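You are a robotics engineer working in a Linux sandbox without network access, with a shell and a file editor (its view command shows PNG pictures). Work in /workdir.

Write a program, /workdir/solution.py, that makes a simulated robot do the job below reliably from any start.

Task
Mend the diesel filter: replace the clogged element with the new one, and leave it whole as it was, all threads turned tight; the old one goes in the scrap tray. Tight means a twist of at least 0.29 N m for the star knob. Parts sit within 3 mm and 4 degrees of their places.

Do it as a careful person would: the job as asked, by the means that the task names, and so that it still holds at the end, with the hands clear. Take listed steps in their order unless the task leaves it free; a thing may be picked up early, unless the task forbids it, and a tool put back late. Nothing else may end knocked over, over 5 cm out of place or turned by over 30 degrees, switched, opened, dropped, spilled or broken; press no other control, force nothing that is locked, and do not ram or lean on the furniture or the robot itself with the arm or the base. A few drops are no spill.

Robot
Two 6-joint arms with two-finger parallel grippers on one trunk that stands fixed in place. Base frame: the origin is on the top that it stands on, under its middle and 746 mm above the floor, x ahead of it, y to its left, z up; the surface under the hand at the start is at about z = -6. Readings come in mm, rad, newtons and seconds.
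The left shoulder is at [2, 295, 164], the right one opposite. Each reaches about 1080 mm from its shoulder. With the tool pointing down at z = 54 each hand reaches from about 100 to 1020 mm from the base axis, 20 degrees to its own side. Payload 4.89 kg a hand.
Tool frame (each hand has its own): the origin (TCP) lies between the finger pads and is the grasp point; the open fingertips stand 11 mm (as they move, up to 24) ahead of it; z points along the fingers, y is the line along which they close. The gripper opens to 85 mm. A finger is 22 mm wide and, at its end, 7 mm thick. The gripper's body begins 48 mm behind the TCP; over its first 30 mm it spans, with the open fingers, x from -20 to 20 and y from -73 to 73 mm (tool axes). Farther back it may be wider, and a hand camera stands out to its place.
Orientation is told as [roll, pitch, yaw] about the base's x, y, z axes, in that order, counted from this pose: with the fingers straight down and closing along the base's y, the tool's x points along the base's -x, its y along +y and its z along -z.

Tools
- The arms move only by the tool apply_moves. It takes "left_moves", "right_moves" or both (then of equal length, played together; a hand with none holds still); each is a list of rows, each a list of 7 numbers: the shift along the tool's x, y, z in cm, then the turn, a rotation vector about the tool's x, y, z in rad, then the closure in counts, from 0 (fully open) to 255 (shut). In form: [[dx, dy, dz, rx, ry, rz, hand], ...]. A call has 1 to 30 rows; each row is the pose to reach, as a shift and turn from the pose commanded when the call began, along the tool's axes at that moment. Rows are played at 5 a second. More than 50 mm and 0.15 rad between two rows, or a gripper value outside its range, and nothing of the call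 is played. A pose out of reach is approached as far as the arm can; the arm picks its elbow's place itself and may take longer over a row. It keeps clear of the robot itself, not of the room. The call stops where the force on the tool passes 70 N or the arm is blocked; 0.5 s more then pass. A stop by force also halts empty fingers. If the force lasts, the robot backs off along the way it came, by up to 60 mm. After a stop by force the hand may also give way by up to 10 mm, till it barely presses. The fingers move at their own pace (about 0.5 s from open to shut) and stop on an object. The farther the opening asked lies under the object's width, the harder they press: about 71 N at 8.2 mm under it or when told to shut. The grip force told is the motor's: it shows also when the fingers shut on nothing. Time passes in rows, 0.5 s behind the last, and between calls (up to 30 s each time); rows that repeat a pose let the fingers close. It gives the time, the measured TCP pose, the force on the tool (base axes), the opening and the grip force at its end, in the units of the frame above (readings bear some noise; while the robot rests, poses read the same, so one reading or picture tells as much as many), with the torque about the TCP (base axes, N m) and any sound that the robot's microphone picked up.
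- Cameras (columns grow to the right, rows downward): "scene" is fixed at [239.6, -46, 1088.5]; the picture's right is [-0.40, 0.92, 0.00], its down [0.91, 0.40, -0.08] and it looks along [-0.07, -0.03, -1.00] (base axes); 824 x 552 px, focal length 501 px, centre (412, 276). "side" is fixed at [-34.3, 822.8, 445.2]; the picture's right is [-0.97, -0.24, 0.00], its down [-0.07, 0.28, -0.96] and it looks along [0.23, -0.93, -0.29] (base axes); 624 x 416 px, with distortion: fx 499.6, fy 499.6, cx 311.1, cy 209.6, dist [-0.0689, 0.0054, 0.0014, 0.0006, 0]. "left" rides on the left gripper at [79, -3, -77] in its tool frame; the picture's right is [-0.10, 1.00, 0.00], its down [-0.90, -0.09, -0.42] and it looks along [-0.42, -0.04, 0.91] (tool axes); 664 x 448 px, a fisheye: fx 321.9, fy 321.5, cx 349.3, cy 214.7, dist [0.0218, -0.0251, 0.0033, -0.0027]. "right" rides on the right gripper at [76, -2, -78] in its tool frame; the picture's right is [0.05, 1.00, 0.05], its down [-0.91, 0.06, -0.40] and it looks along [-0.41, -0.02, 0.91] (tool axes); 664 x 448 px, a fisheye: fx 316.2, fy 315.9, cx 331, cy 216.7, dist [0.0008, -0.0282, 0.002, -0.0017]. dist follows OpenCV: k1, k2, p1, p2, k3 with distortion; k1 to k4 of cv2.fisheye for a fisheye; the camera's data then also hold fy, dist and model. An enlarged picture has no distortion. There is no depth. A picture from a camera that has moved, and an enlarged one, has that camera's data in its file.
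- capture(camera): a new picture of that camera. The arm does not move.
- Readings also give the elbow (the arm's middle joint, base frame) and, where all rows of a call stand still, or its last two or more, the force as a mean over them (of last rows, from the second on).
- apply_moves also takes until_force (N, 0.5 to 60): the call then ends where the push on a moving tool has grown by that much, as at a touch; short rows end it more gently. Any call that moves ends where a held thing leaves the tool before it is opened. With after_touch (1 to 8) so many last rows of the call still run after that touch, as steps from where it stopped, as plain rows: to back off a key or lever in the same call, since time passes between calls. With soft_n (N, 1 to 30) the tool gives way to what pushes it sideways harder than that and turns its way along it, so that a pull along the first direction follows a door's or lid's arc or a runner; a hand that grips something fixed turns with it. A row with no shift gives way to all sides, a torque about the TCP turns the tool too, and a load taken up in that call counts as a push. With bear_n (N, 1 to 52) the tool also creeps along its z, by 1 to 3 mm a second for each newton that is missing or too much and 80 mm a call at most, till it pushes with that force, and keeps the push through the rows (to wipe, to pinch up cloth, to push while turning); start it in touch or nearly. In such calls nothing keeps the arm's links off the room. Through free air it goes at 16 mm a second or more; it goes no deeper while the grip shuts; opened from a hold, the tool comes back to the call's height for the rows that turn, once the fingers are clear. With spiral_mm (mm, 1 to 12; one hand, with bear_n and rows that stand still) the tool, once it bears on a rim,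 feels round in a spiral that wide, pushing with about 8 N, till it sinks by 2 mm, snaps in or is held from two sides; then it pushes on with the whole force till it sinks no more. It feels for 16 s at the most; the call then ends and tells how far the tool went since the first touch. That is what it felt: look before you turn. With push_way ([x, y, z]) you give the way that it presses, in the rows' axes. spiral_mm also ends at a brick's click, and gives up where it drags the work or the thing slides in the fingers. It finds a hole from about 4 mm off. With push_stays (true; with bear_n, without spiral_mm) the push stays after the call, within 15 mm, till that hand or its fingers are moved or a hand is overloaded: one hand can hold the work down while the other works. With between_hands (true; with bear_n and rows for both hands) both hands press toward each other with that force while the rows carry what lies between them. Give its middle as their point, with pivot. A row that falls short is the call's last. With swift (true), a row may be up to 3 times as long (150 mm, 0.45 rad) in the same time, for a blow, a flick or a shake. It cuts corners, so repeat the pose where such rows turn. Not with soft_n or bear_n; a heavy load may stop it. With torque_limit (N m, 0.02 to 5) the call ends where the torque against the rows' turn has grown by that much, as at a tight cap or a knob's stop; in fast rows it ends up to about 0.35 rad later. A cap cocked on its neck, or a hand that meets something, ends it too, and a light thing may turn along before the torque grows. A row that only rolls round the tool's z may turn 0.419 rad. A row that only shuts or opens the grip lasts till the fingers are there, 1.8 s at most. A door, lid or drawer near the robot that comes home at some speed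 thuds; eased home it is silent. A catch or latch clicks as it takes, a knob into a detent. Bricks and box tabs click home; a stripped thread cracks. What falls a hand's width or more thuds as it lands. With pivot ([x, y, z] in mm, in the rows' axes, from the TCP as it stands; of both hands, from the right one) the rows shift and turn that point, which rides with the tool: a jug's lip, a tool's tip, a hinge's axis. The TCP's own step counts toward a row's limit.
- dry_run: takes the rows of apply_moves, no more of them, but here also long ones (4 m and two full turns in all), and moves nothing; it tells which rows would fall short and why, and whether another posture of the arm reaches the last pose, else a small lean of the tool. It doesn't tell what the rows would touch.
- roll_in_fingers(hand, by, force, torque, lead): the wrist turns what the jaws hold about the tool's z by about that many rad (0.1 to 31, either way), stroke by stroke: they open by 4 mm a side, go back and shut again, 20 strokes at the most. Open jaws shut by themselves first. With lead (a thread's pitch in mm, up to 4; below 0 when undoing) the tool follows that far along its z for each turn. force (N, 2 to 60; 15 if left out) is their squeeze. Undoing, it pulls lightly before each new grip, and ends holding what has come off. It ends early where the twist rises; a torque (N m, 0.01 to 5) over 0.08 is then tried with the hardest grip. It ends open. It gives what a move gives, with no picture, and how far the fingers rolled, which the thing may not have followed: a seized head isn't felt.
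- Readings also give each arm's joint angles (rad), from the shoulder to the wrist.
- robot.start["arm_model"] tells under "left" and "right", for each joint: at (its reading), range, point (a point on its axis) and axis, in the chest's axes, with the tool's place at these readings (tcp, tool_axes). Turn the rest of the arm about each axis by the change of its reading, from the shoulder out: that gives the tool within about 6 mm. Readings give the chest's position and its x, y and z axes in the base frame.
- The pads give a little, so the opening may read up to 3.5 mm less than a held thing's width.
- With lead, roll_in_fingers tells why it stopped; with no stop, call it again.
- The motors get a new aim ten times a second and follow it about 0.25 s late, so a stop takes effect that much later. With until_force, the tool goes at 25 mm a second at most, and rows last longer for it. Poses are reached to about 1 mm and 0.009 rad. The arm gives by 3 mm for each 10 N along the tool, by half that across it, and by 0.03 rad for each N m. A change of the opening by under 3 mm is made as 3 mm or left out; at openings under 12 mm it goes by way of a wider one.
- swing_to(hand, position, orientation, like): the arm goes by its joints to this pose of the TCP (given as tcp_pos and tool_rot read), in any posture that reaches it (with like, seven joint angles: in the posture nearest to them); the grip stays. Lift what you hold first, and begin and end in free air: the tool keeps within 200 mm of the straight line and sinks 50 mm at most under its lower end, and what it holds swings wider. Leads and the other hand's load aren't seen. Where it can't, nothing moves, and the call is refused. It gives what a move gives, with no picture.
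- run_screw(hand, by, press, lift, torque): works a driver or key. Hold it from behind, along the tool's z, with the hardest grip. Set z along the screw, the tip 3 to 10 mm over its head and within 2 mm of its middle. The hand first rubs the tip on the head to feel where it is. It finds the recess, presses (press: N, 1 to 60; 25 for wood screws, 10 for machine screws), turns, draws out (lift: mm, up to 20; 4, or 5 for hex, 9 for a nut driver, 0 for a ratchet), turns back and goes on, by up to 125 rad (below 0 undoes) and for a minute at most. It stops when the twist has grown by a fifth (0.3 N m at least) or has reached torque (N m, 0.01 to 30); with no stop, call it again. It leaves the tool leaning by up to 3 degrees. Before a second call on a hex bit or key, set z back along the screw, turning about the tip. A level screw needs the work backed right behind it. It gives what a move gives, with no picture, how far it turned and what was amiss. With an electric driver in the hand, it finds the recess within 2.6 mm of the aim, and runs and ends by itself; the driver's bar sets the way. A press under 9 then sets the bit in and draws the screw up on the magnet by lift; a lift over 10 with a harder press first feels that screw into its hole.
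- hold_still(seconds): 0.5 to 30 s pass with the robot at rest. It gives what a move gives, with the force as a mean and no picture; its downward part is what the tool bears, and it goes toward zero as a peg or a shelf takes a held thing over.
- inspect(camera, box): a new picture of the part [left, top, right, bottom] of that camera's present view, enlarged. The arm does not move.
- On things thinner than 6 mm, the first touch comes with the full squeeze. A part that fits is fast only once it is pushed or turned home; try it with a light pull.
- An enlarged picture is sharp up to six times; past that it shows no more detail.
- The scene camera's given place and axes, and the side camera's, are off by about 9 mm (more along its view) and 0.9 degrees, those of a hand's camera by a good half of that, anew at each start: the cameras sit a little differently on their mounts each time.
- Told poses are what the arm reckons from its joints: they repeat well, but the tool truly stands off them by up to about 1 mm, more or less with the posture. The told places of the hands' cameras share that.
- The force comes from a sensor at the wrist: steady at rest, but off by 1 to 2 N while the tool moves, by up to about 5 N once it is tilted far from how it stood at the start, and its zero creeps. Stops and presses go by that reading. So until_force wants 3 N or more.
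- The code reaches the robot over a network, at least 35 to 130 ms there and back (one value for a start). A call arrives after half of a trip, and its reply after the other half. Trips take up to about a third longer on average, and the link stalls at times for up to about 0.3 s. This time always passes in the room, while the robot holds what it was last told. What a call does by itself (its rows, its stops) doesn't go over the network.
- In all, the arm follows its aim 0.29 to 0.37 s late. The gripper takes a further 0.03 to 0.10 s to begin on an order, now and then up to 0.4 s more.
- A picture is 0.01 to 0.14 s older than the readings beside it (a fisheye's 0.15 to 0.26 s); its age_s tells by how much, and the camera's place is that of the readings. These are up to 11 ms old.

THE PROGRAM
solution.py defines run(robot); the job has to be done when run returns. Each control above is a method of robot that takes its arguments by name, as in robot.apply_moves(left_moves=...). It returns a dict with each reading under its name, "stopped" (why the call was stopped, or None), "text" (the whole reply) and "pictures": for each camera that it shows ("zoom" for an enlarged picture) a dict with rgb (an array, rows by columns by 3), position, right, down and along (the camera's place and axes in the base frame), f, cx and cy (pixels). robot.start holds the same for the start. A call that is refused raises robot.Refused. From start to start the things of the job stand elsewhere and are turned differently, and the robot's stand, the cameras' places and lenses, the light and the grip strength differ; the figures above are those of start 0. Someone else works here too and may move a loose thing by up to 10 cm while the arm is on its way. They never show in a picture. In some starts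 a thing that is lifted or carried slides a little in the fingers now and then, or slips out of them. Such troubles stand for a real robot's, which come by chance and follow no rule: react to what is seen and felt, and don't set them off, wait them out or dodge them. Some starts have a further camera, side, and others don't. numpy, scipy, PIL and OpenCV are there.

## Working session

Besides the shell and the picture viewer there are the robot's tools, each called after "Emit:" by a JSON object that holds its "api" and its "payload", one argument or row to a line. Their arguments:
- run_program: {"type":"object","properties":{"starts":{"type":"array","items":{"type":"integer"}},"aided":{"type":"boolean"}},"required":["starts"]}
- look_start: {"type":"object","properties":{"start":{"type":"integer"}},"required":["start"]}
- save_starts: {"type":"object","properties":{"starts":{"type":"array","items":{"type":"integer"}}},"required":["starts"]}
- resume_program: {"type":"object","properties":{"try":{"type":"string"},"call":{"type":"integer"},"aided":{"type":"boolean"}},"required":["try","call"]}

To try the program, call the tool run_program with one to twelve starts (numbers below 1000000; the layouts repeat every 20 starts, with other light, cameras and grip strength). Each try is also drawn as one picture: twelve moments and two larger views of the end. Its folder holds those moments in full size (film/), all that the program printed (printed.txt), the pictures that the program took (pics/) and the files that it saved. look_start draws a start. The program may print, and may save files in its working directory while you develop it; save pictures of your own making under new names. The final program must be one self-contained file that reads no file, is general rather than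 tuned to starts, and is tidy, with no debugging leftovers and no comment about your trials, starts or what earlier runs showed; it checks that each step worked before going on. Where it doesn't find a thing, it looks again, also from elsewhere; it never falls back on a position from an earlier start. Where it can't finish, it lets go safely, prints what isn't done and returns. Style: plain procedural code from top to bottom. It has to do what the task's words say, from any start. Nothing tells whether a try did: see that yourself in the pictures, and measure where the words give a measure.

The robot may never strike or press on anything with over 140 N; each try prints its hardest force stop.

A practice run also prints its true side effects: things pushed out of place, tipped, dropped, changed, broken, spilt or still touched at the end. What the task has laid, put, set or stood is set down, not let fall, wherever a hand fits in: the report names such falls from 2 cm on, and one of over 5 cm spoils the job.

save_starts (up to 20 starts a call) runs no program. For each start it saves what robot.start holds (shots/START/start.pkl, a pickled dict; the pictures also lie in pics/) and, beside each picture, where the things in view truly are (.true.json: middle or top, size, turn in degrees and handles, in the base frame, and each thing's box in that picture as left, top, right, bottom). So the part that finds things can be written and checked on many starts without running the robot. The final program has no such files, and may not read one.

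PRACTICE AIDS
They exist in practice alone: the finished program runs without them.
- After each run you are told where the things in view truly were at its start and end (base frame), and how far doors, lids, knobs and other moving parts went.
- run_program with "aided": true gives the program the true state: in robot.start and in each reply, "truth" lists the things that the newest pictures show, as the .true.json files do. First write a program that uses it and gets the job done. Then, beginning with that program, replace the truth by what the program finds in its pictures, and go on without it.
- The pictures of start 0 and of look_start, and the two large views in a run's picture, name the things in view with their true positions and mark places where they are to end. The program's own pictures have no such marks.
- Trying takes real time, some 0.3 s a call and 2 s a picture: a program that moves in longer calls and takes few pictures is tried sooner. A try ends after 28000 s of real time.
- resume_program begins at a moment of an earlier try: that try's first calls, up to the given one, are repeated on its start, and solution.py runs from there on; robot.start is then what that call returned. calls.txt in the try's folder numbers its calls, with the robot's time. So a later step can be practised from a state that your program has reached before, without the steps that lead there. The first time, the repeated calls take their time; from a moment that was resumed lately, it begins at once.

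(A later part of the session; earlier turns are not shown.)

View /workdir/dev/m0.png

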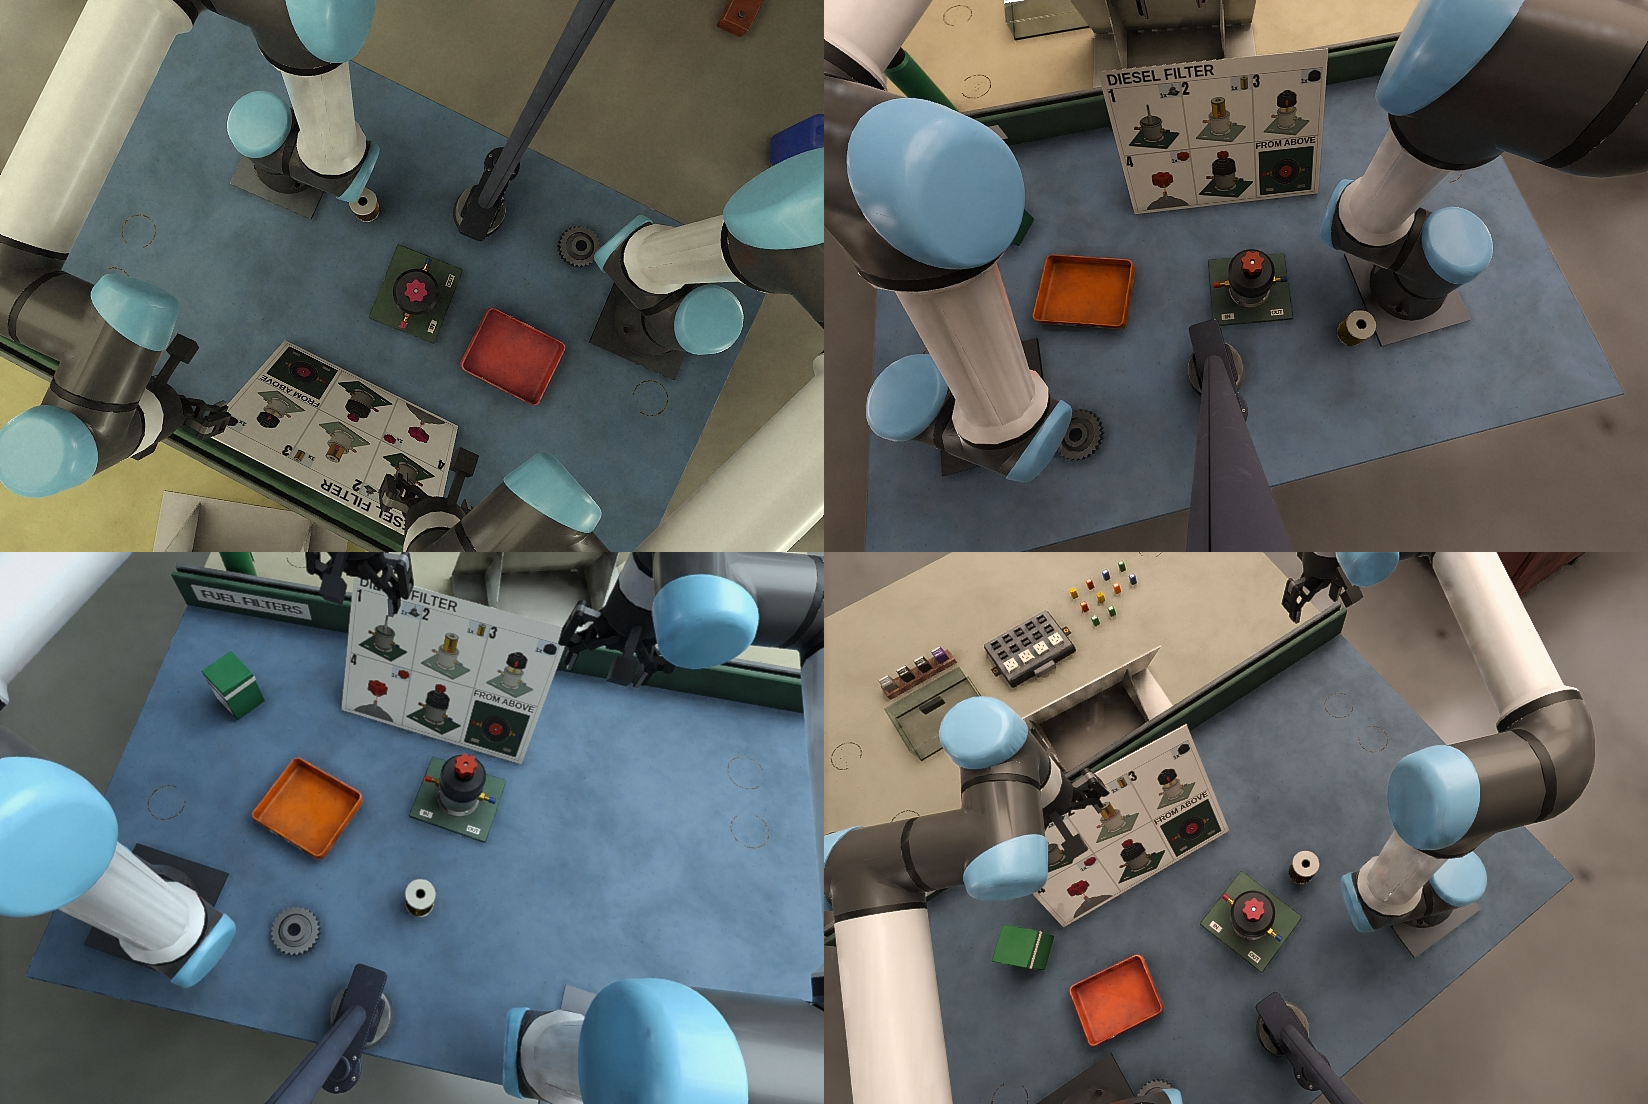

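View /workdir/dev/m1.png

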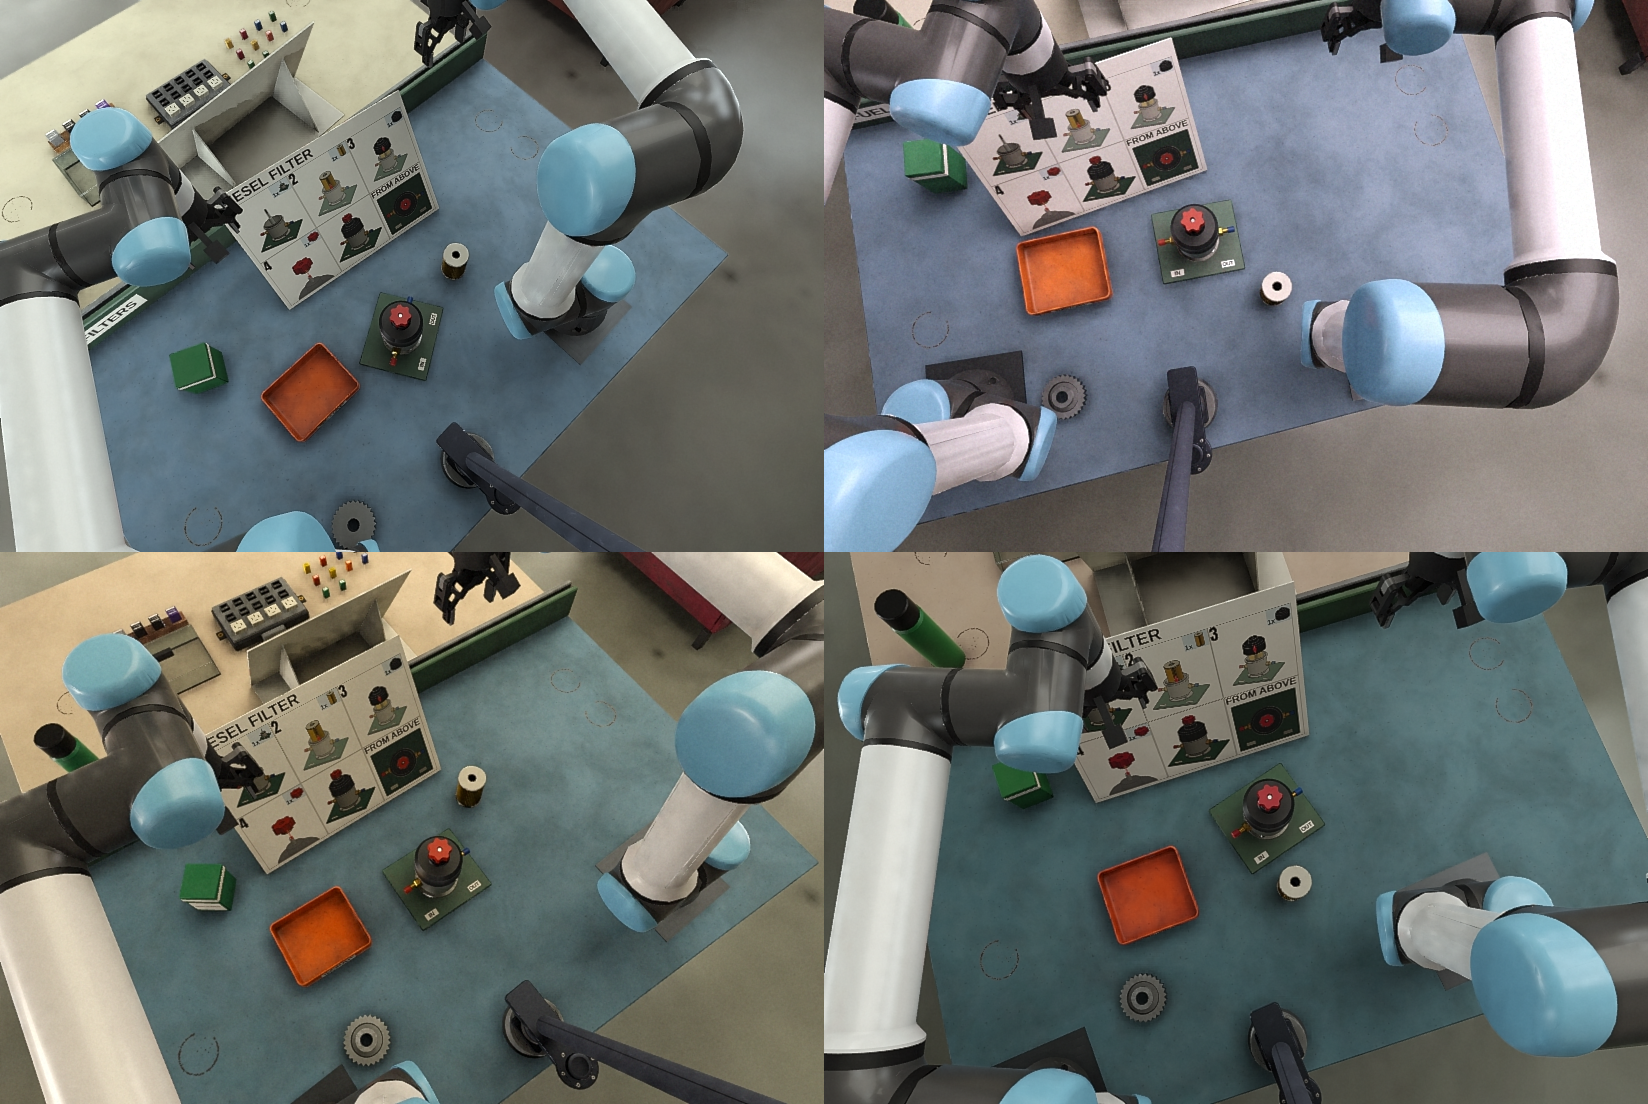

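View /workdir/dev/m2.png

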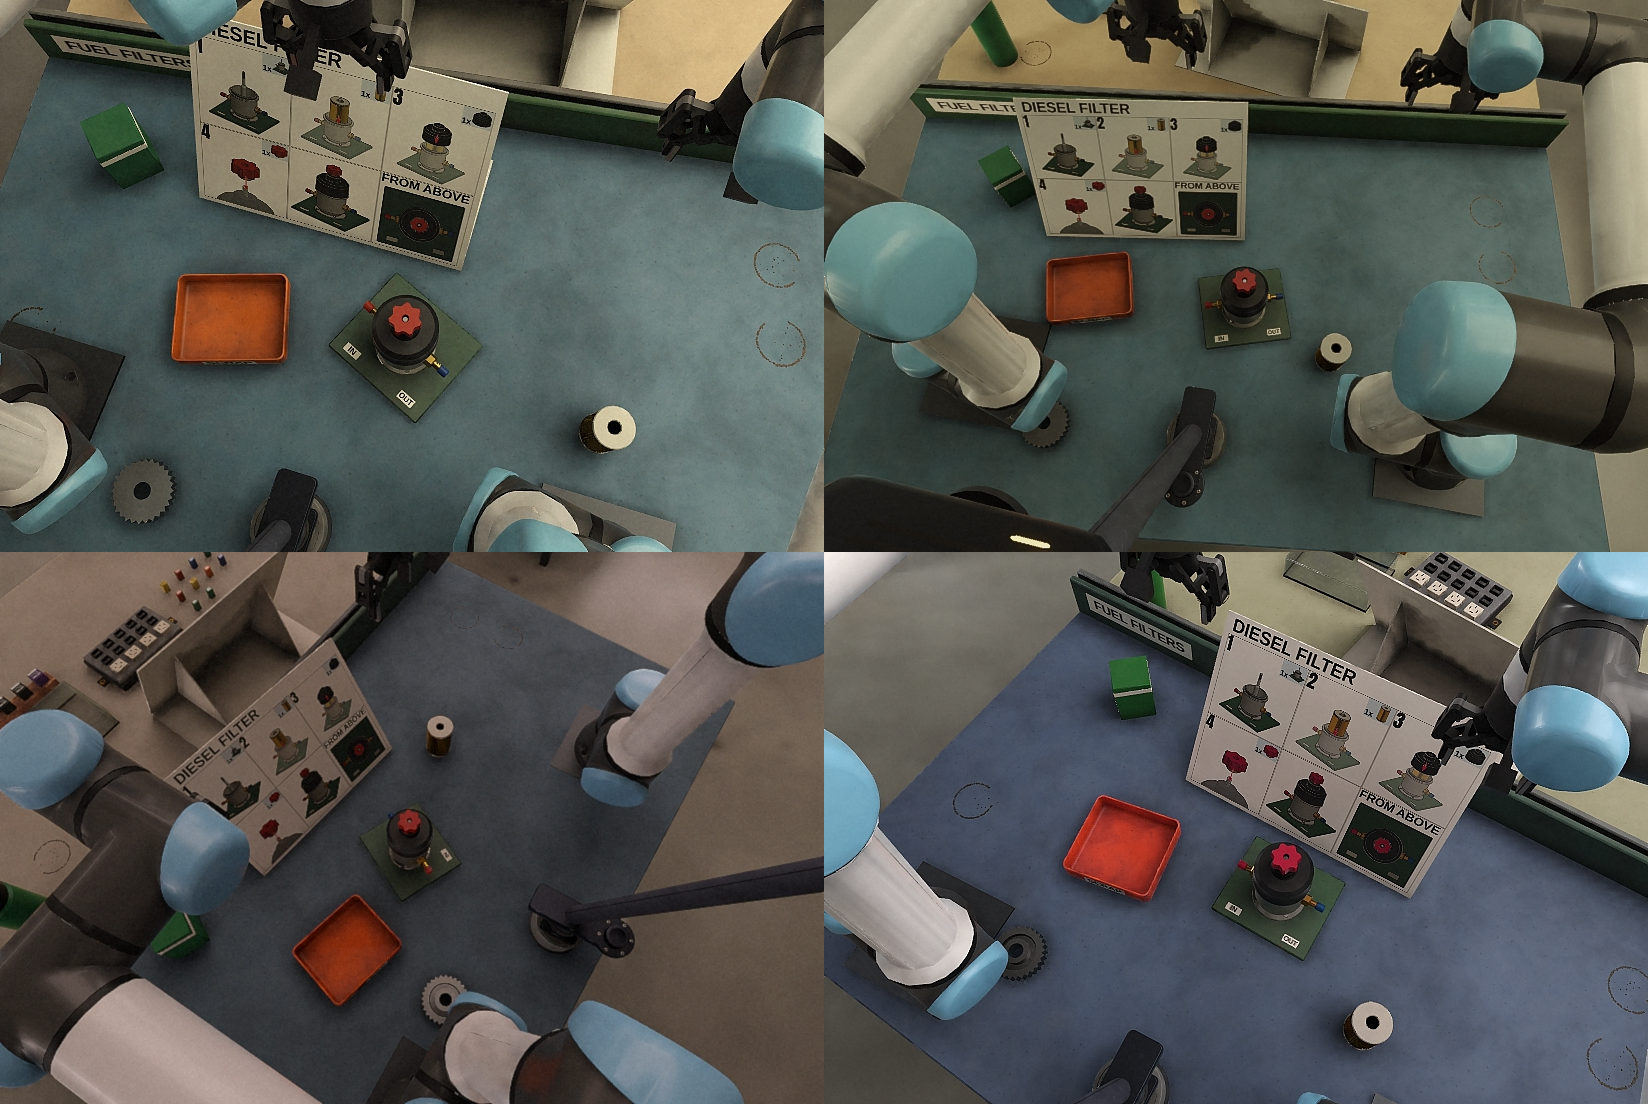

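View /workdir/dev/m3.png

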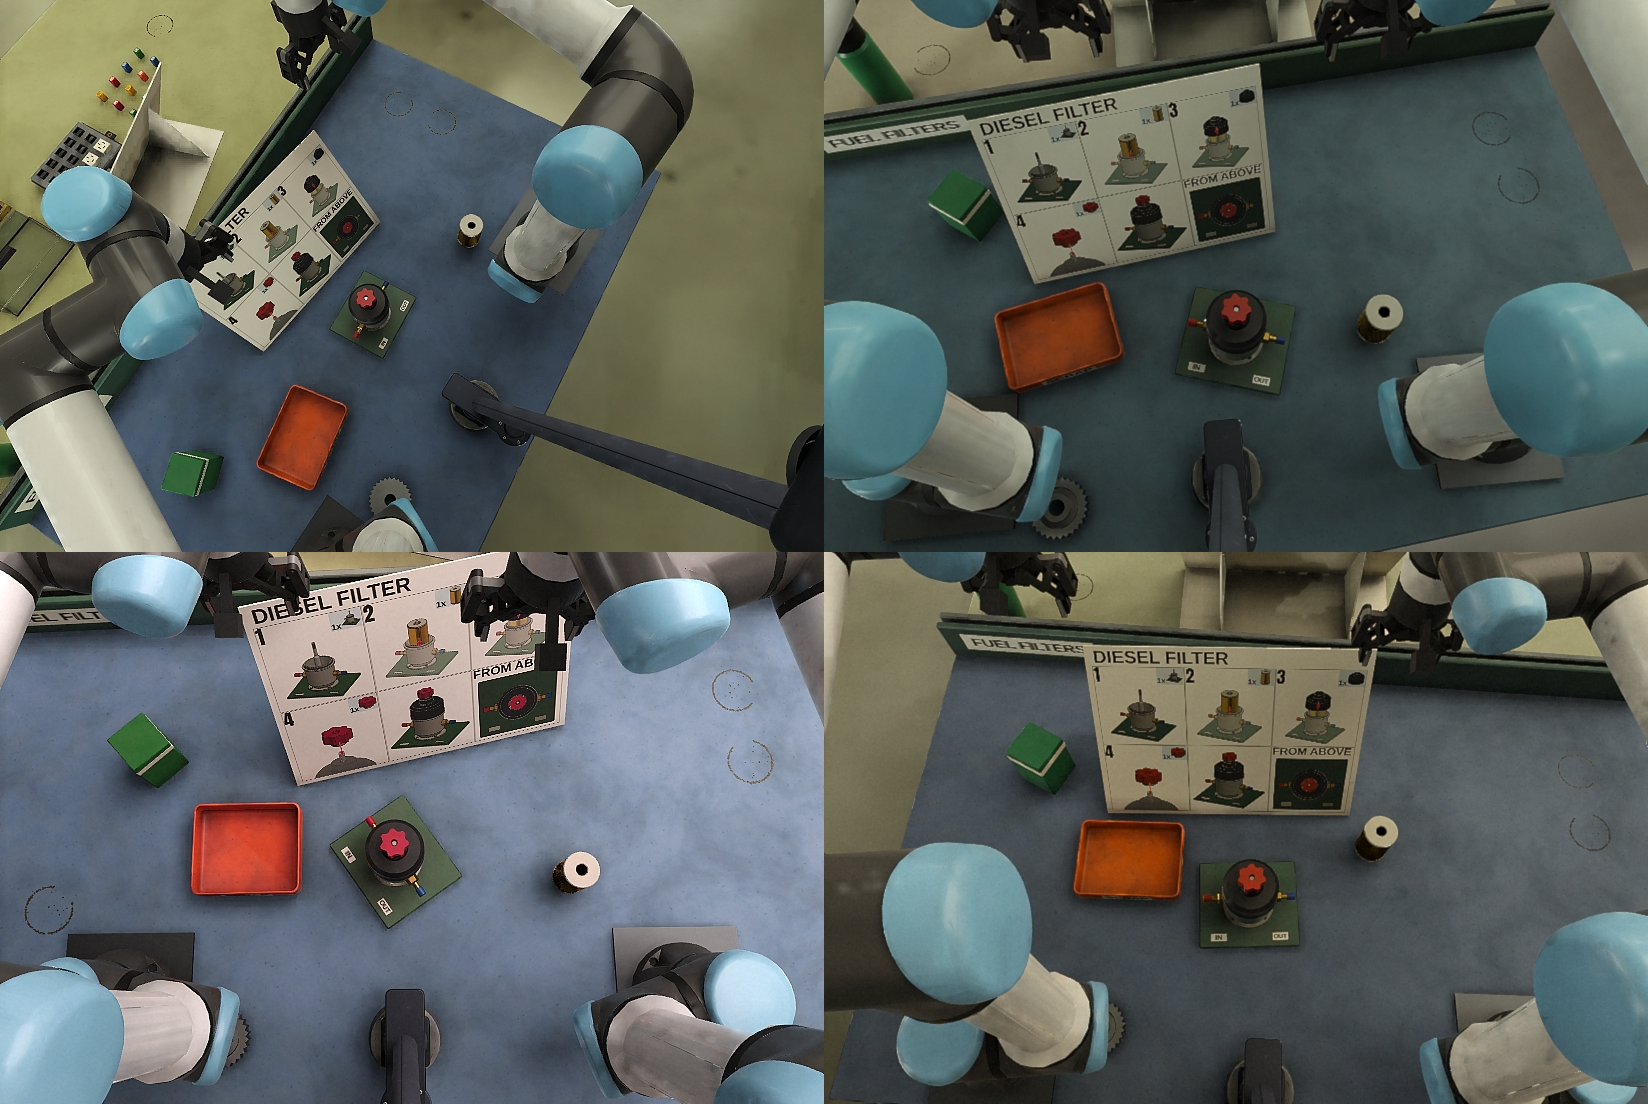

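View /workdir/dev/m4.png

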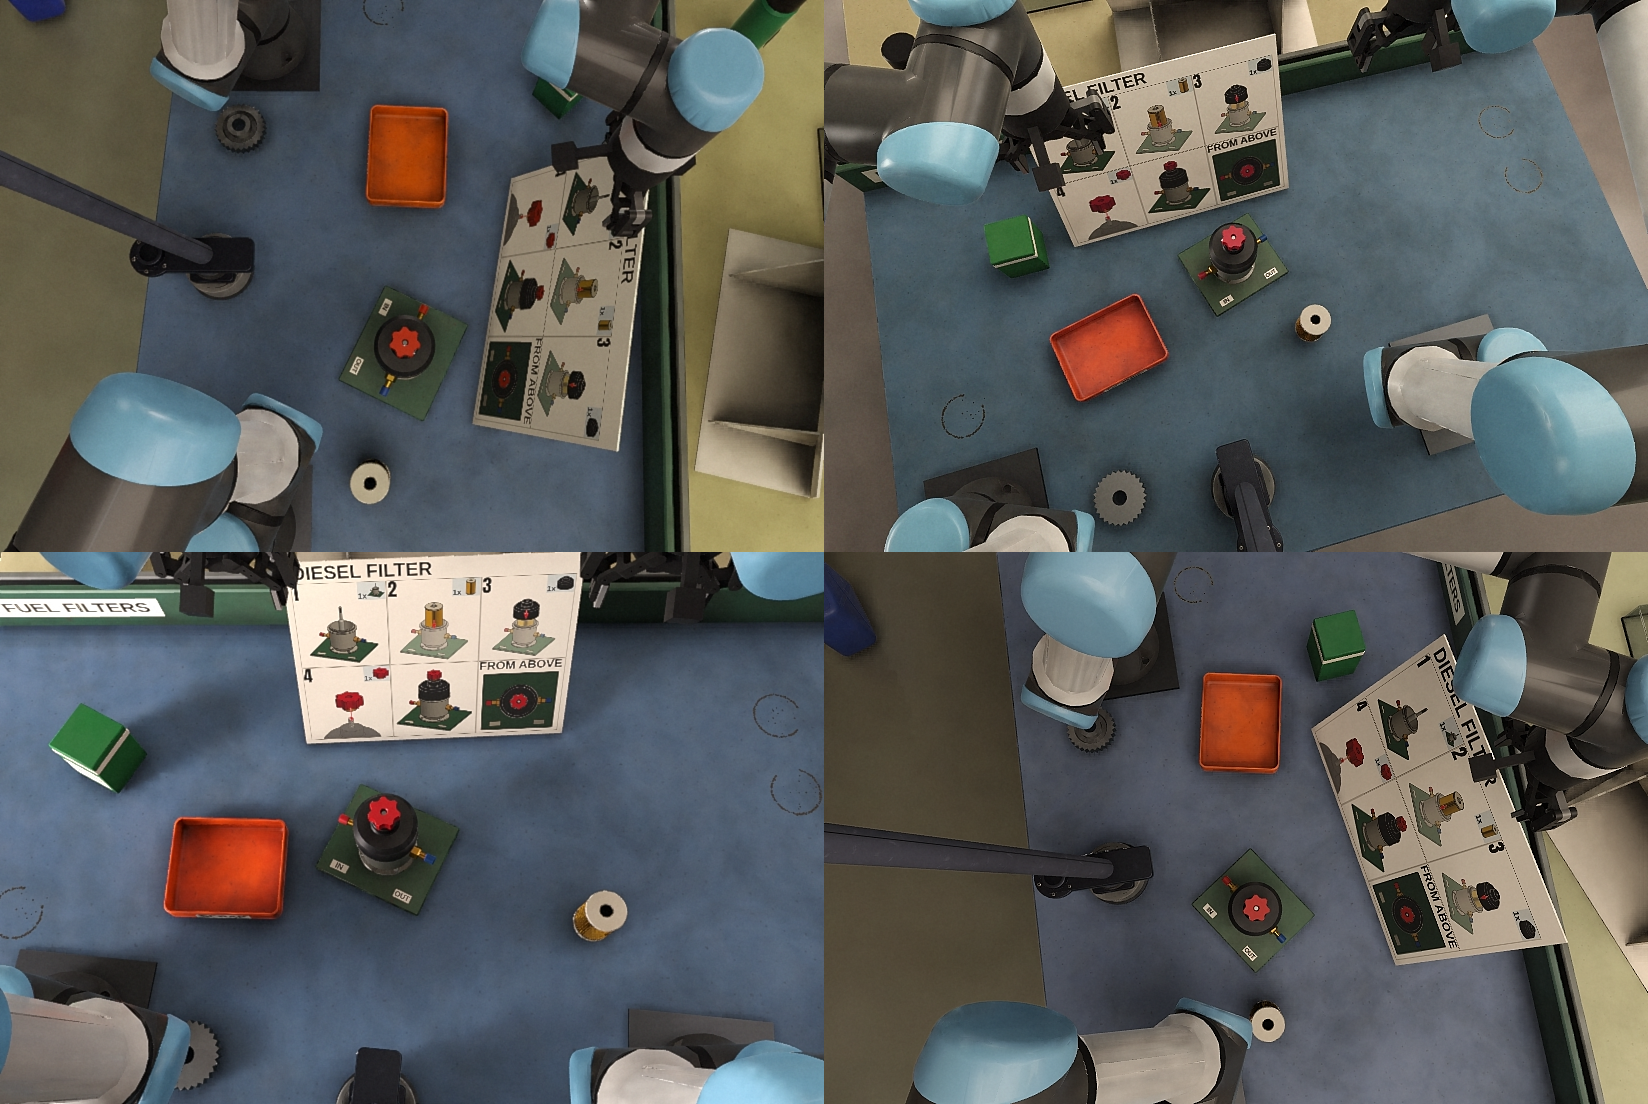

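```bash
cd /workdir; python3 -c "
import pickle, json, glob, numpy as np
for i in range(20):
    s=pickle.load(open(f'shots/{i}/start.pkl','rb'))
    T={}
    for f in glob.glob(f'shots/{i}/pics/*.true.json'):
        for t in json.load(open(f))['things']: T[t['name']]=t
    print('==',i,'cam',s['pictures']['scene']['position'],s['pictures']['scene']['f'],'L',s['left_tcp_pos'],'R',s['right_tcp_pos'], 'chest',s['chest position'])
    for n,t in T.items():
        if n in('scrap',): continue
        print('  ',n[-12:],[int(v) for v in t.get('centre',t.get('top'))],[int(v) for v in t['size']],int(t['yaw']),t.get('tilt'),[int(v) for v in t.get('foot_top_z')],end=';')
    print()
"
```

```text
== 0 cam [ 239.6  -46.  1088.5] 500.8 L [466.5, 84.7, 356.9] R [485.5, -281.7, 345.5] chest [-0.0, -0.1, 164.0]
   lter housing [214, -53, 75] [169, 149, 161] -177 0 [-6, 155];   element [91, -223, 36] [56, 56, 85] 20 0 [-6, 79];   filter cover [214, -53, 109] [89, 89, 56] -177 0 [81, 137];   star knob [213, -54, 150] [39, 40, 24] -124 0 [138, 162];   leaflet [516, -66, 122] [406, 186, 256] -92 0 [-6, 250];   ement carton [542, 360, 46] [75, 75, 104] 138 0 [-6, 98];   scrap tray [251, 182, 11] [176, 142, 35] -93 0 [-6, 29];
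== 1 cam [-104.5  -16.   824.4] 422.8 L [554.0, -88.3, 316.8] R [462.0, -589.4, 378.1] chest [-0.2, -0.0, 164.1]
   lter housing [142, -109, 69] [162, 143, 154] -101 0 [-8, 146];   element [-1, -276, 32] [53, 53, 81] -147 0 [-8, 73];   filter cover [142, -109, 101] [85, 85, 53] -101 0 [74, 128];   star knob [141, -109, 140] [37, 38, 23] -168 0 [129, 152];   leaflet [436, -132, 120] [407, 187, 257] -99 0 [-8, 249];   fuse chart [791, -105, 121] [411, 188, 260] 79 0 [-8, 251];
== 2 cam [ 17.6 -80.7 991.2] 539.8 L [537.4, 161.9, 366.0] R [526.4, -194.0, 370.0] chest [0.1, 0.0, 164.1]
   lter housing [440, -43, 72] [158, 140, 151] -92 0 [-4, 147];   element [217, -35, 36] [52, 52, 79] 64 0 [-4, 75];   filter cover [440, -43, 103] [83, 83, 52] -92 0 [77, 129];   star knob [441, -43, 142] [36, 37, 22] 52 0 [131, 153];   leaflet [644, 50, 120] [391, 179, 247] -91 0 [-4, 243];   scrap tray [325, 226, 13] [161, 150, 33] -103 0 [-4, 29];   ement carton [515, 458, 46] [72, 72, 100] -119 0 [-4, 96];
== 3 cam [ 120.4   49.9 1169.7] 514.6 L [460.3, 115.6, 416.7] R [619.4, -475.6, 345.3] chest [0.1, 0.0, 164.1]
   lter housing [223, -72, 76] [175, 154, 166] -161 0 [-7, 159];   element [250, -230, 36] [57, 57, 87] 130 0 [-7, 80];   filter cover [223, -72, 111] [91, 91, 57] -161 0 [82, 140];   star knob [222, -72, 152] [40, 41, 25] -161 0 [140, 164];   leaflet [532, 64, 129] [431, 198, 272] -92 0 [-7, 265];   ement carton [436, 362, 44] [75, 75, 103] -134 0 [-7, 96];
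== 4 cam [  75.1   80.4 1069. ] 473.8 L [554.6, 82.9, 337.8] R [586.7, -510.4, 325.5] chest [-0.0, 0.0, 164.2]
   lter housing [283, -88, 81] [174, 153, 166] -59 0 [-2, 164];   element [315, -289, 42] [57, 57, 87] 142 0 [-2, 85];   filter cover [283, -88, 116] [91, 91, 57] -59 0 [87, 145];   star knob [284, -89, 157] [40, 41, 25] -59 0 [145, 169];   ement carton [524, 275, 48] [73, 73, 98] 156 0 [-2, 97];   leaflet [581, -175, 137] [441, 202, 278] -98 0 [-2, 277];   scrap tray [329, 139, 17] [169, 134, 37] -90 0 [-2, 36];
== 5 cam [  61.8  -81.6 1099.3] 533.9 L [464.4, 96.2, 375.4] R [536.0, -376.7, 319.5] chest [-0.0, 0.0, 164.0]
   lter housing [330, -62, 78] [175, 154, 166] -88 0 [-5, 161];   element [199, -202, 38] [58, 58, 87] 139 0 [-5, 82];   filter cover [330, -62, 113] [91, 91, 58] -88 0 [84, 141];   star knob [330, -61, 156] [40, 41, 25] 125 0 [143, 168];   leaflet [534, 118, 126] [417, 191, 263] -78 0 [-5, 258];   scrap tray [305, 215, 13] [169, 151, 37] -86 0 [-5, 31];
== 6 cam [ 100.7  188.7 1023.2] 507.5 L [510.8, 232.7, 387.6] R [627.5, -314.7, 349.0] chest [0.1, 0.1, 163.8]
   lter housing [339, -34, 82] [177, 156, 168] -92 0 [-2, 166];   element [449, -211, 42] [58, 58, 88] 64 0 [-2, 86];   filter cover [339, -34, 117] [92, 92, 58] -92 0 [88, 146];   star knob [339, -35, 159] [40, 42, 25] -92 0 [146, 171];   ement carton [585, 356, 46] [70, 70, 96] -128 0 [-2, 93];   leaflet [653, 19, 141] [453, 208, 286] -92 0 [-2, 284];   scrap tray [376, 226, 17] [159, 138, 38] -94 0 [-2, 36];   fuse chart [923, -163, 123] [397, 182, 251] 88 0 [-2, 248];
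== 7 cam [ 190.2  -24.1 1085.9] 557.6 L [559.6, 33.0, 335.9] R [516.4, -415.1, 377.3] chest [0.0, 0.1, 164.2]
   lter housing [391, -148, 83] [177, 156, 168] -79 0 [-1, 167];   element [247, -139, 43] [58, 58, 88] -29 0 [-1, 87];   filter cover [391, -148, 119] [92, 92, 58] -79 0 [90, 148];   star knob [391, -149, 160] [40, 42, 25] -79 0 [148, 173];   leaflet [637, -80, 142] [453, 208, 286] -95 0 [-1, 285];   ement carton [633, 263, 48] [67, 67, 99] 179 0 [-1, 98];   scrap tray [338, 122, 15] [160, 146, 32] -93 0 [-1, 32];
== 8 cam [  67.7 -145.7 1067.5] 724.8 L [472.4, 45.1, 414.3] R [508.2, -361.5, 372.5] chest [0.0, 0.1, 164.0]
   lter housing [295, -77, 77] [177, 156, 168] -115 0 [-7, 161];   element [251, -386, 37] [58, 58, 88] -166 0 [-7, 81];   filter cover [295, -77, 112] [92, 92, 58] -115 0 [83, 142];   star knob [295, -78, 154] [40, 42, 25] -115 0 [142, 166];   leaflet [534, 92, 131] [437, 200, 276] -90 0 [-7, 269];
== 9 cam [ -72.3  -82.8 1049.7] 559.7 L [542.4, 142.7, 343.9] R [558.6, -308.0, 312.2] chest [0.4, 0.0, 163.9]
   lter housing [260, -42, 72] [167, 147, 159] -73 0 [-8, 152];   element [189, -221, 34] [55, 55, 84] 90 0 [-8, 76];   filter cover [260, -42, 105] [87, 87, 55] -73 0 [78, 133];   star knob [260, -43, 145] [38, 39, 24] -73 0 [133, 157];   leaflet [466, 198, 122] [411, 188, 259] -81 0 [-8, 252];
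== 10 cam [162.  296.4 980.4] 490.2 L [487.8, 277.0, 365.3] R [508.9, -236.2, 378.1] chest [0.0, 0.0, 164.0]
   lter housing [328, 10, 79] [167, 147, 159] -27 0 [-1, 158];   element [398, -238, 41] [55, 55, 84] 108 0 [-1, 83];   filter cover [328, 10, 112] [87, 87, 55] -27 0 [85, 140];   star knob [329, 11, 153] [38, 39, 24] 28 0 [141, 165];   ement carton [616, 381, 46] [68, 68, 94] 153 0 [-1, 93];   scrap tray [327, 245, 17] [163, 137, 35] -106 0 [-1, 34];   leaflet [610, -2, 124] [395, 181, 250] -100 0 [-1, 249];
== 11 cam [  25.3 -150.   991.7] 612.1 L [567.4, 196.2, 370.0] R [500.3, -254.0, 364.5] chest [0.0, 0.0, 163.8]
   lter housing [376, -68, 80] [177, 156, 168] -94 0 [-4, 164];   element [233, -273, 40] [58, 58, 88] -27 0 [-4, 84];   filter cover [376, -68, 115] [92, 92, 58] -94 0 [86, 144];   star knob [376, -67, 157] [40, 42, 25] 72 0 [145, 170];   leaflet [590, -52, 139] [453, 208, 286] -95 0 [-4, 282];   ement carton [619, 354, 43] [70, 70, 96] -143 0 [-4, 91];   scrap tray [331, 209, 15] [158, 150, 38] -84 0 [-4, 34];
== 12 cam [  72.3   93.3 1104.2] 492.4 L [464.1, 97.4, 394.6] R [552.5, -312.4, 392.7] chest [-0.1, 0.0, 164.1]
   lter housing [300, -46, 75] [161, 142, 153] -85 0 [-1, 152];   element [215, -325, 39] [53, 53, 80] 144 0 [-1, 79];   filter cover [300, -46, 107] [84, 84, 53] -85 0 [81, 134];   star knob [299, -47, 146] [37, 38, 23] -121 0 [135, 158];   leaflet [529, -49, 127] [407, 187, 257] -96 0 [-1, 256];
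== 13 cam [ -51.6  -17.1 1027.7] 649.1 L [534.6, 170.2, 349.2] R [509.8, -233.9, 337.4] chest [0.0, 0.2, 164.0]
   lter housing [218, -34, 75] [175, 154, 166] -107 0 [-8, 159];   element [219, -264, 36] [58, 58, 87] -7 0 [-8, 80];   filter cover [218, -34, 110] [91, 91, 58] -107 0 [82, 139];   star knob [219, -33, 152] [40, 41, 25] 82 0 [140, 164];   leaflet [473, 105, 126] [425, 195, 268] -82 0 [-8, 260];   ement carton [483, 408, 39] [70, 70, 93] 145 0 [-8, 86];
== 14 cam [ 105.2  -13.  1057.7] 681.4 L [531.7, 178.6, 312.1] R [455.3, -134.3, 394.6] chest [0.1, -0.1, 164.0]
   lter housing [268, 12, 72] [163, 144, 155] -145 0 [-5, 150];   element [240, -261, 35] [54, 54, 81] -98 0 [-5, 76];   filter cover [268, 12, 105] [85, 85, 54] -145 0 [78, 132];   star knob [267, 12, 144] [37, 38, 23] -167 0 [133, 156];   leaflet [542, -26, 136] [448, 205, 283] -77 0 [-5, 278];   ement carton [436, 393, 45] [66, 66, 100] 132 0 [-5, 95];   scrap tray [285, 241, 13] [163, 141, 38] -89 0 [-5, 32];
== 15 cam [  47.1   45.4 1034.5] 603.1 L [618.6, 346.0, 361.7] R [586.7, -169.9, 319.3] chest [-0.2, 0.0, 164.1]
   lter housing [299, 25, 76] [172, 152, 164] -86 0 [-6, 158];   element [414, -195, 37] [57, 57, 86] 67 0 [-6, 80];   filter cover [299, 25, 110] [90, 90, 57] -86 0 [82, 139];   star knob [299, 24, 152] [40, 41, 24] -120 0 [140, 164];   ement carton [541, 409, 48] [71, 71, 108] 153 0 [-6, 102];   leaflet [570, 69, 135] [447, 205, 282] -88 0 [-6, 276];   al spray can [880, 537, 89] [71, 71, 190] 91 0 [-6, 184];
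== 16 cam [ 301.  -238.9 1132.4] 673.1 L [559.9, 30.2, 337.3] R [542.2, -494.7, 348.8] chest [0.1, 0.2, 164.0]
   lter housing [308, -144, 83] [177, 156, 168] -116 0 [-1, 168];   element [255, -344, 43] [58, 58, 88] -178 0 [-1, 88];   filter cover [308, -144, 119] [92, 92, 58] -116 0 [90, 148];   star knob [307, -144, 162] [40, 42, 25] 121 0 [150, 175];   leaflet [554, -71, 134] [427, 196, 269] -101 0 [-1, 269];   ement carton [590, 317, 49] [69, 69, 99] -136 0 [-1, 98];   scrap tray [316, 193, 16] [174, 134, 33] -93 0 [-1, 32];
== 17 cam [7.9000e+01 4.0000e-01 1.0622e+03] 587.5 L [462.6, 106.2, 398.5] R [494.5, -350.1, 378.9] chest [-0.0, -0.1, 164.0]
   lter housing [383, -94, 68] [160, 141, 152] -74 0 [-8, 144];   element [227, -194, 32] [53, 53, 80] 17 0 [-8, 72];   filter cover [383, -94, 100] [84, 84, 53] -74 0 [73, 126];   star knob [383, -95, 139] [37, 38, 23] -82 0 [127, 150];   leaflet [596, -28, 126] [425, 195, 269] -90 0 [-8, 260];   ement carton [507, 275, 40] [74, 74, 97] 180 0 [-8, 88];   scrap tray [290, 161, 9] [174, 131, 34] -79 0 [-8, 26];
== 18 cam [  52.7  -43.3 1020.2] 729.2 L [525.7, 196.5, 336.1] R [513.1, -227.0, 403.9] chest [0.0, 0.1, 164.0]
   lter housing [353, 24, 73] [163, 144, 156] -110 0 [-5, 151];   element [273, -273, 36] [54, 54, 82] 141 0 [-5, 77];   filter cover [353, 24, 106] [85, 85, 54] -110 0 [79, 133];   star knob [354, 24, 146] [37, 38, 23] 39 0 [134, 158];   leaflet [621, -16, 118] [388, 178, 245] -82 0 [-5, 240];   ement carton [448, 451, 44] [75, 75, 98] -113 0 [-5, 93];   scrap tray [299, 245, 12] [158, 138, 33] -86 0 [-5, 29];
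== 19 cam [ 191.6 -115.3 1088.8] 611.9 L [560.7, 2.8, 344.6] R [407.0, -432.9, 349.2] chest [-0.0, 0.1, 164.0]
   lter housing [226, -102, 70] [165, 146, 157] -56 0 [-8, 149];   element [217, -286, 33] [54, 54, 83] -141 0 [-8, 74];   filter cover [226, -102, 103] [86, 86, 54] -56 0 [76, 131];   star knob [225, -102, 144] [38, 39, 23] 165 0 [132, 156];   leaflet [523, -1, 133] [449, 206, 283] -81 0 [-8, 275];
```

```bash
cd /workdir; cat > dev/base.py <<'EOF'
import pickle
import numpy as np
import cv2
from scipy.spatial.transform import Rotation as Rot

R0 = np.diag([-1.0, 1.0, -1.0])
S = {}
def rot_of(rpy): return Rot.from_euler('xyz', rpy).as_matrix() @ R0
def rpy_of(R): return Rot.from_matrix(R @ R0).as_euler('xyz')
def down(yaw): return rot_of([0, 0, yaw])
def note(r, tag=''):
    S['r'] = r
    return r
def pose(h):
    r = S['r']
    return np.array(r[h + '_tcp_pos'], float), rot_of(r[h + '_tool_rot'])
def show(h, tag=''):
    r = S['r']
    print(tag, 't', r['time_s'], h, r[h+'_tcp_pos'], r[h+'_tool_rot'], 'F', r[h+'_force'], 'T', r[h+'_wrist_torque'], 'w', r[h+'_width'], r[h+'_grip_force'], 'stop', r['stopped'])
def rows_to(h, p, R, grip, step=40., turn=0.14):
    p0, Ra = pose(h)
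    d = Ra.T @ (np.asarray(p, float) - p0)
    w = Rot.from_matrix(Ra.T @ R).as_rotvec()
    n = int(max(1, np.ceil(np.linalg.norm(d) / step), np.ceil(np.linalg.norm(w) / turn)))
    return [[*(d * k / n / 10), *(w * k / n), grip] for k in range(1, n + 1)]
def move(robot, h, p, R=None, grip=None, step=40., **kw):
    if R is None: R = pose(h)[1]
    if grip is not None: S[h] = grip
    rows = rows_to(h, p, R, S.get(h, 0), step)
    while len(rows) > 30:
        note(robot.apply_moves(**{h + '_moves': rows[:30]}, **kw))
        rows = rows_to(h, p, R, S.get(h, 0), step)
    return note(robot.apply_moves(**{h + '_moves': rows}, **kw))
def grip(robot, h, g):
    S[h] = g
    return note(robot.apply_moves(**{h + '_moves': [[0]*6 + [g]]}))
def truth(r):
    return {t['name']: t for t in r['truth']}
def keep(name, obj):
    pickle.dump(obj, open(name + '.pkl', 'wb'))
EOF
cat dev/base.py > solution.py; cat >> solution.py <<'EOF'

def run(robot):
    note(robot.start)
    print(robot.start['truth'])
    T = truth(robot.start)
    k = np.array(T['star knob']['centre'])
    h = 'left'
    r = move(robot, 'right', [400, -600, 350], down(-0.5)); show('right')
    print(r['text'])
    print(r.keys(), r['pictures'].keys())
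    print(robot.dry_run(left_moves=rows_to(h, k + [0,0,100], down(-0.8), 0))['text'])
    r = move(robot, h, k + [0, 0, 150], down(-0.8)); show(h)
    r = robot.capture(camera=h); print(r['text'], r.keys())
    r = move(robot, h, k + [0, 0, 60], down(-0.8)); show(h)
    r = robot.capture(camera=h)
    r = robot.inspect(camera=h, box=[250, 100, 450, 300]); print(r['text'], {a:(b if a!='rgb' else b.shape) for a,b in r['pictures']['zoom'].items()})
    # from the side
    R = Rot.from_euler('z', -1.4).as_matrix() @ rot_of([0, -0.9, 0])
    r = move(robot, h, k + [0, 0, 100], down(-1.4)); show(h)
    r = move(robot, h, k + [-15, 100, 0], R); show(h)
    r = robot.capture(camera=h)
    r = robot.inspect(camera=h, box=[200, 50, 500, 350])
    r = robot.inspect(camera='side', box=[240, 195, 360, 315])
    r = robot.inspect(camera='side', box=[60, 135, 250, 325])
    r = robot.inspect(camera='scene', box=[210, 335, 460, 535])
EOF
```

```text
(no output)
```

Emit:
{"api": "run_program", "payload": {
  "starts": [0],
  "aided": true
}}

```text
start 0: the program ran to its end; ended at 12 s after 14 calls; force stops 0; side effects: none; picture: runs/002_start0/film.png
truly, at the start (base frame, mm): diesel filter housing middle [214.0, -53.0, 75.0], turned -177.0 degrees; element middle [91.0, -223.0, 36.0], turned 20.0 degrees; filter cover middle [214.0, -53.0, 109.0], turned -177.0 degrees; star knob middle [213.0, -54.0, 150.0], turned -124.0 degrees; scrap top [251.0, 182.0, -2.0], turned -93.0 degrees; leaflet middle [516.0, -66.0, 122.0], turned -92.0 degrees; diesel element carton middle [542.0, 360.0, 46.0], turned 138.0 degrees; scrap tray middle [251.0, 182.0, 11.0], turned -93.0 degrees
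truly, at the end (base frame, mm): diesel filter housing middle [214.0, -53.0, 75.0], turned -177.0 degrees; element middle [91.0, -223.0, 36.0], turned 20.0 degrees; filter cover middle [214.0, -53.0, 109.0], turned -177.0 degrees; star knob middle [213.0, -54.0, 150.0], turned -124.0 degrees; scrap top [251.0, 182.0, -2.0], turned -93.0 degrees; scrap tray middle [251.0, 182.0, 11.0], turned -93.0 degrees; timing gear middle [-18.0, 223.0, 7.0], turned -102.0 degrees; leaflet middle [516.0, -66.0, 122.0], turned -92.0 degrees
.0, 'tilt': 0, 'foot_top_z': [-6.0, 250.0]}, {'name': 'diesel element carton', 'centre': [542.0, 360.0, 46.0], 'size': [75.0, 75.0, 104.0], 'yaw': 138.0, 'tilt': 0, 'foot_top_z': [-6.0, 98.0]}, {'name': 'scrap tray', 'centre': [251.0, 182.0, 11.0], 'size': [176.0, 142.0, 35.0], 'yaw': -93.0, 'tilt': 0, 'foot_top_z': [-6.0, 29.0]}]
 t 2.6 right [399.5, -600.2, 350.4] [0.007, 0.0, -0.497] F [0.1, 0.1, 0.0] T [-0.02, 0.04, 0.02] w 85.1 0.0 stop None
time_s: 2.6
left_tcp_pos: [466.5, 84.7, 356.9]
left_tool_rot: [-0.002, 0.0, -0.002]
left_force: [0.3, 0.3, 0.0]
left_wrist_torque: [-0.04, 0.04, 0.01]
left_width: 85.1
left_grip_force: 0.0
left_joint angles: [0.431, 0.042, 0.0, 1.503, 1.545, 1.569, 0.429]
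left_elbow: [72.9, 406.1, 588.8]
right_tcp_pos: [399.5, -600.2, 350.4]
right_tool_rot: [0.007, 0.0, -0.497]
right_force: [0.1, 0.1, 0.0]
right_wrist_torque: [-0.02, 0.04, 0.02]
right_width: 85.1
right_grip_force: 0.0
right_joint angles: [-0.848, -0.314, 0.0, 1.822, 1.506, 1.564, -0.351]
right_elbow: [-21.1, -317.0, 568.0]
right joints allow a turn about the tool's z of: [3.316, -2.618]
chest position: [-0.0, -0.1, 164.0]
chest axes: [[1.0, -0.0001, 0.0], [0.0001, 1.0, 0.0], [0.0, 0.0, 1.0]]
dict_keys(['stopped', 'text', 'time_s', 'left_tcp_pos', 'left_tool_rot', 'left_force', 'left_wrist_torque', 'left_width', 'left_grip_force', 'left_joint angles', 'left_elbow', 'right_tcp_pos', 'right_tool_rot', 'right_force', 'right_wrist_torque', 'right_width', 'right_grip_force', 'right_joint angles', 'right_elbow', "right joints allow a turn about the tool's z of", 'chest position', 'chest axes', 'truth', 'pictures']) dict_keys([])
every row is in reach
 t 5.1 left [213.1, -53.7, 300.4] [0.0, 0.005, -0.801] F [0.2, 0.6, -0.1] T [-0.08, 0.03, 0.0] w 85.1 0.1 stop None
taken dict_keys(['stopped', 'text', 'taken', 'truth', 'pictures'])
 t 6.7 left [213.5, -54.8, 209.4] [0.004, -0.004, -0.8] F [0.6, 0.5, 0.5] T [-0.07, 0.08, 0.01] w 85.1 0.0 stop None
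3.08 times; it has an f, cx and cy of its own {'position': array([154.6,   0.3, 286.4]), 'right': array([0.782 , 0.6233, 0.0038]), 'down': array([ 0.5631, -0.709 ,  0.4245]), 'along': array([ 0.2673, -0.3298, -0.9055]), 'f': 992.1, 'cx': 329.2, 'cy': 383.7, 'age_s': 0.238, 'rgb': (664, 664, 3)}
 t 8.8 left [212.5, -53.2, 249.9] [-0.002, -0.004, -1.401] F [0.3, -0.2, -0.9] T [0.02, 0.04, 0.0] w 85.1 0.2 stop None
 t 11.0 left [199.1, 36.9, 159.3] [0.0, -0.819, -1.396] F [0.2, 0.5, -1.3] T [-0.16, -0.11, -0.03] w 85.1 0.0 stop None
```

```bash
cd /workdir; ls runs/002_start0 runs/002_start0/*/; cat runs/002_start0/calls.txt | cut -c1-200
```

```text
runs/002_start0:
calls.txt
film
film.png
pics
printed.txt
solution.py

runs/002_start0/film/:
00_0s.png
01_0s.png
02_5s.png
03_5s.png
04_5s.png
05_5s.png
06_11s.png
07_11s.png
08_11s.png
09_11s.png
10_12s.png
11_12s.png

runs/002_start0/pics/:
000_left.json
000_left.png
000_right.json
000_right.png
000_scene.json
000_scene.png
000_side.json
000_side.png
005_left.json
005_left.png
007_left.json
007_left.png
008_zoom.json
008_zoom.png
012_left.json
012_left.png
013_zoom.json
013_zoom.png
014_zoom.json
014_zoom.png
015_zoom.json
015_zoom.png
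016_zoom.json
016_zoom.png
1 2.6 s apply_moves
2 2.7 s dry_run
3 5.1 s apply_moves
4 5.2 s capture
5 6.7 s apply_moves
6 6.8 s capture
7 6.9 s inspect
8 8.8 s apply_moves
9 11.0 s apply_moves
10 11.1 s capture
11 11.2 s inspect
12 11.4 s inspect
13 11.5 s inspect
14 11.7 s inspect
```

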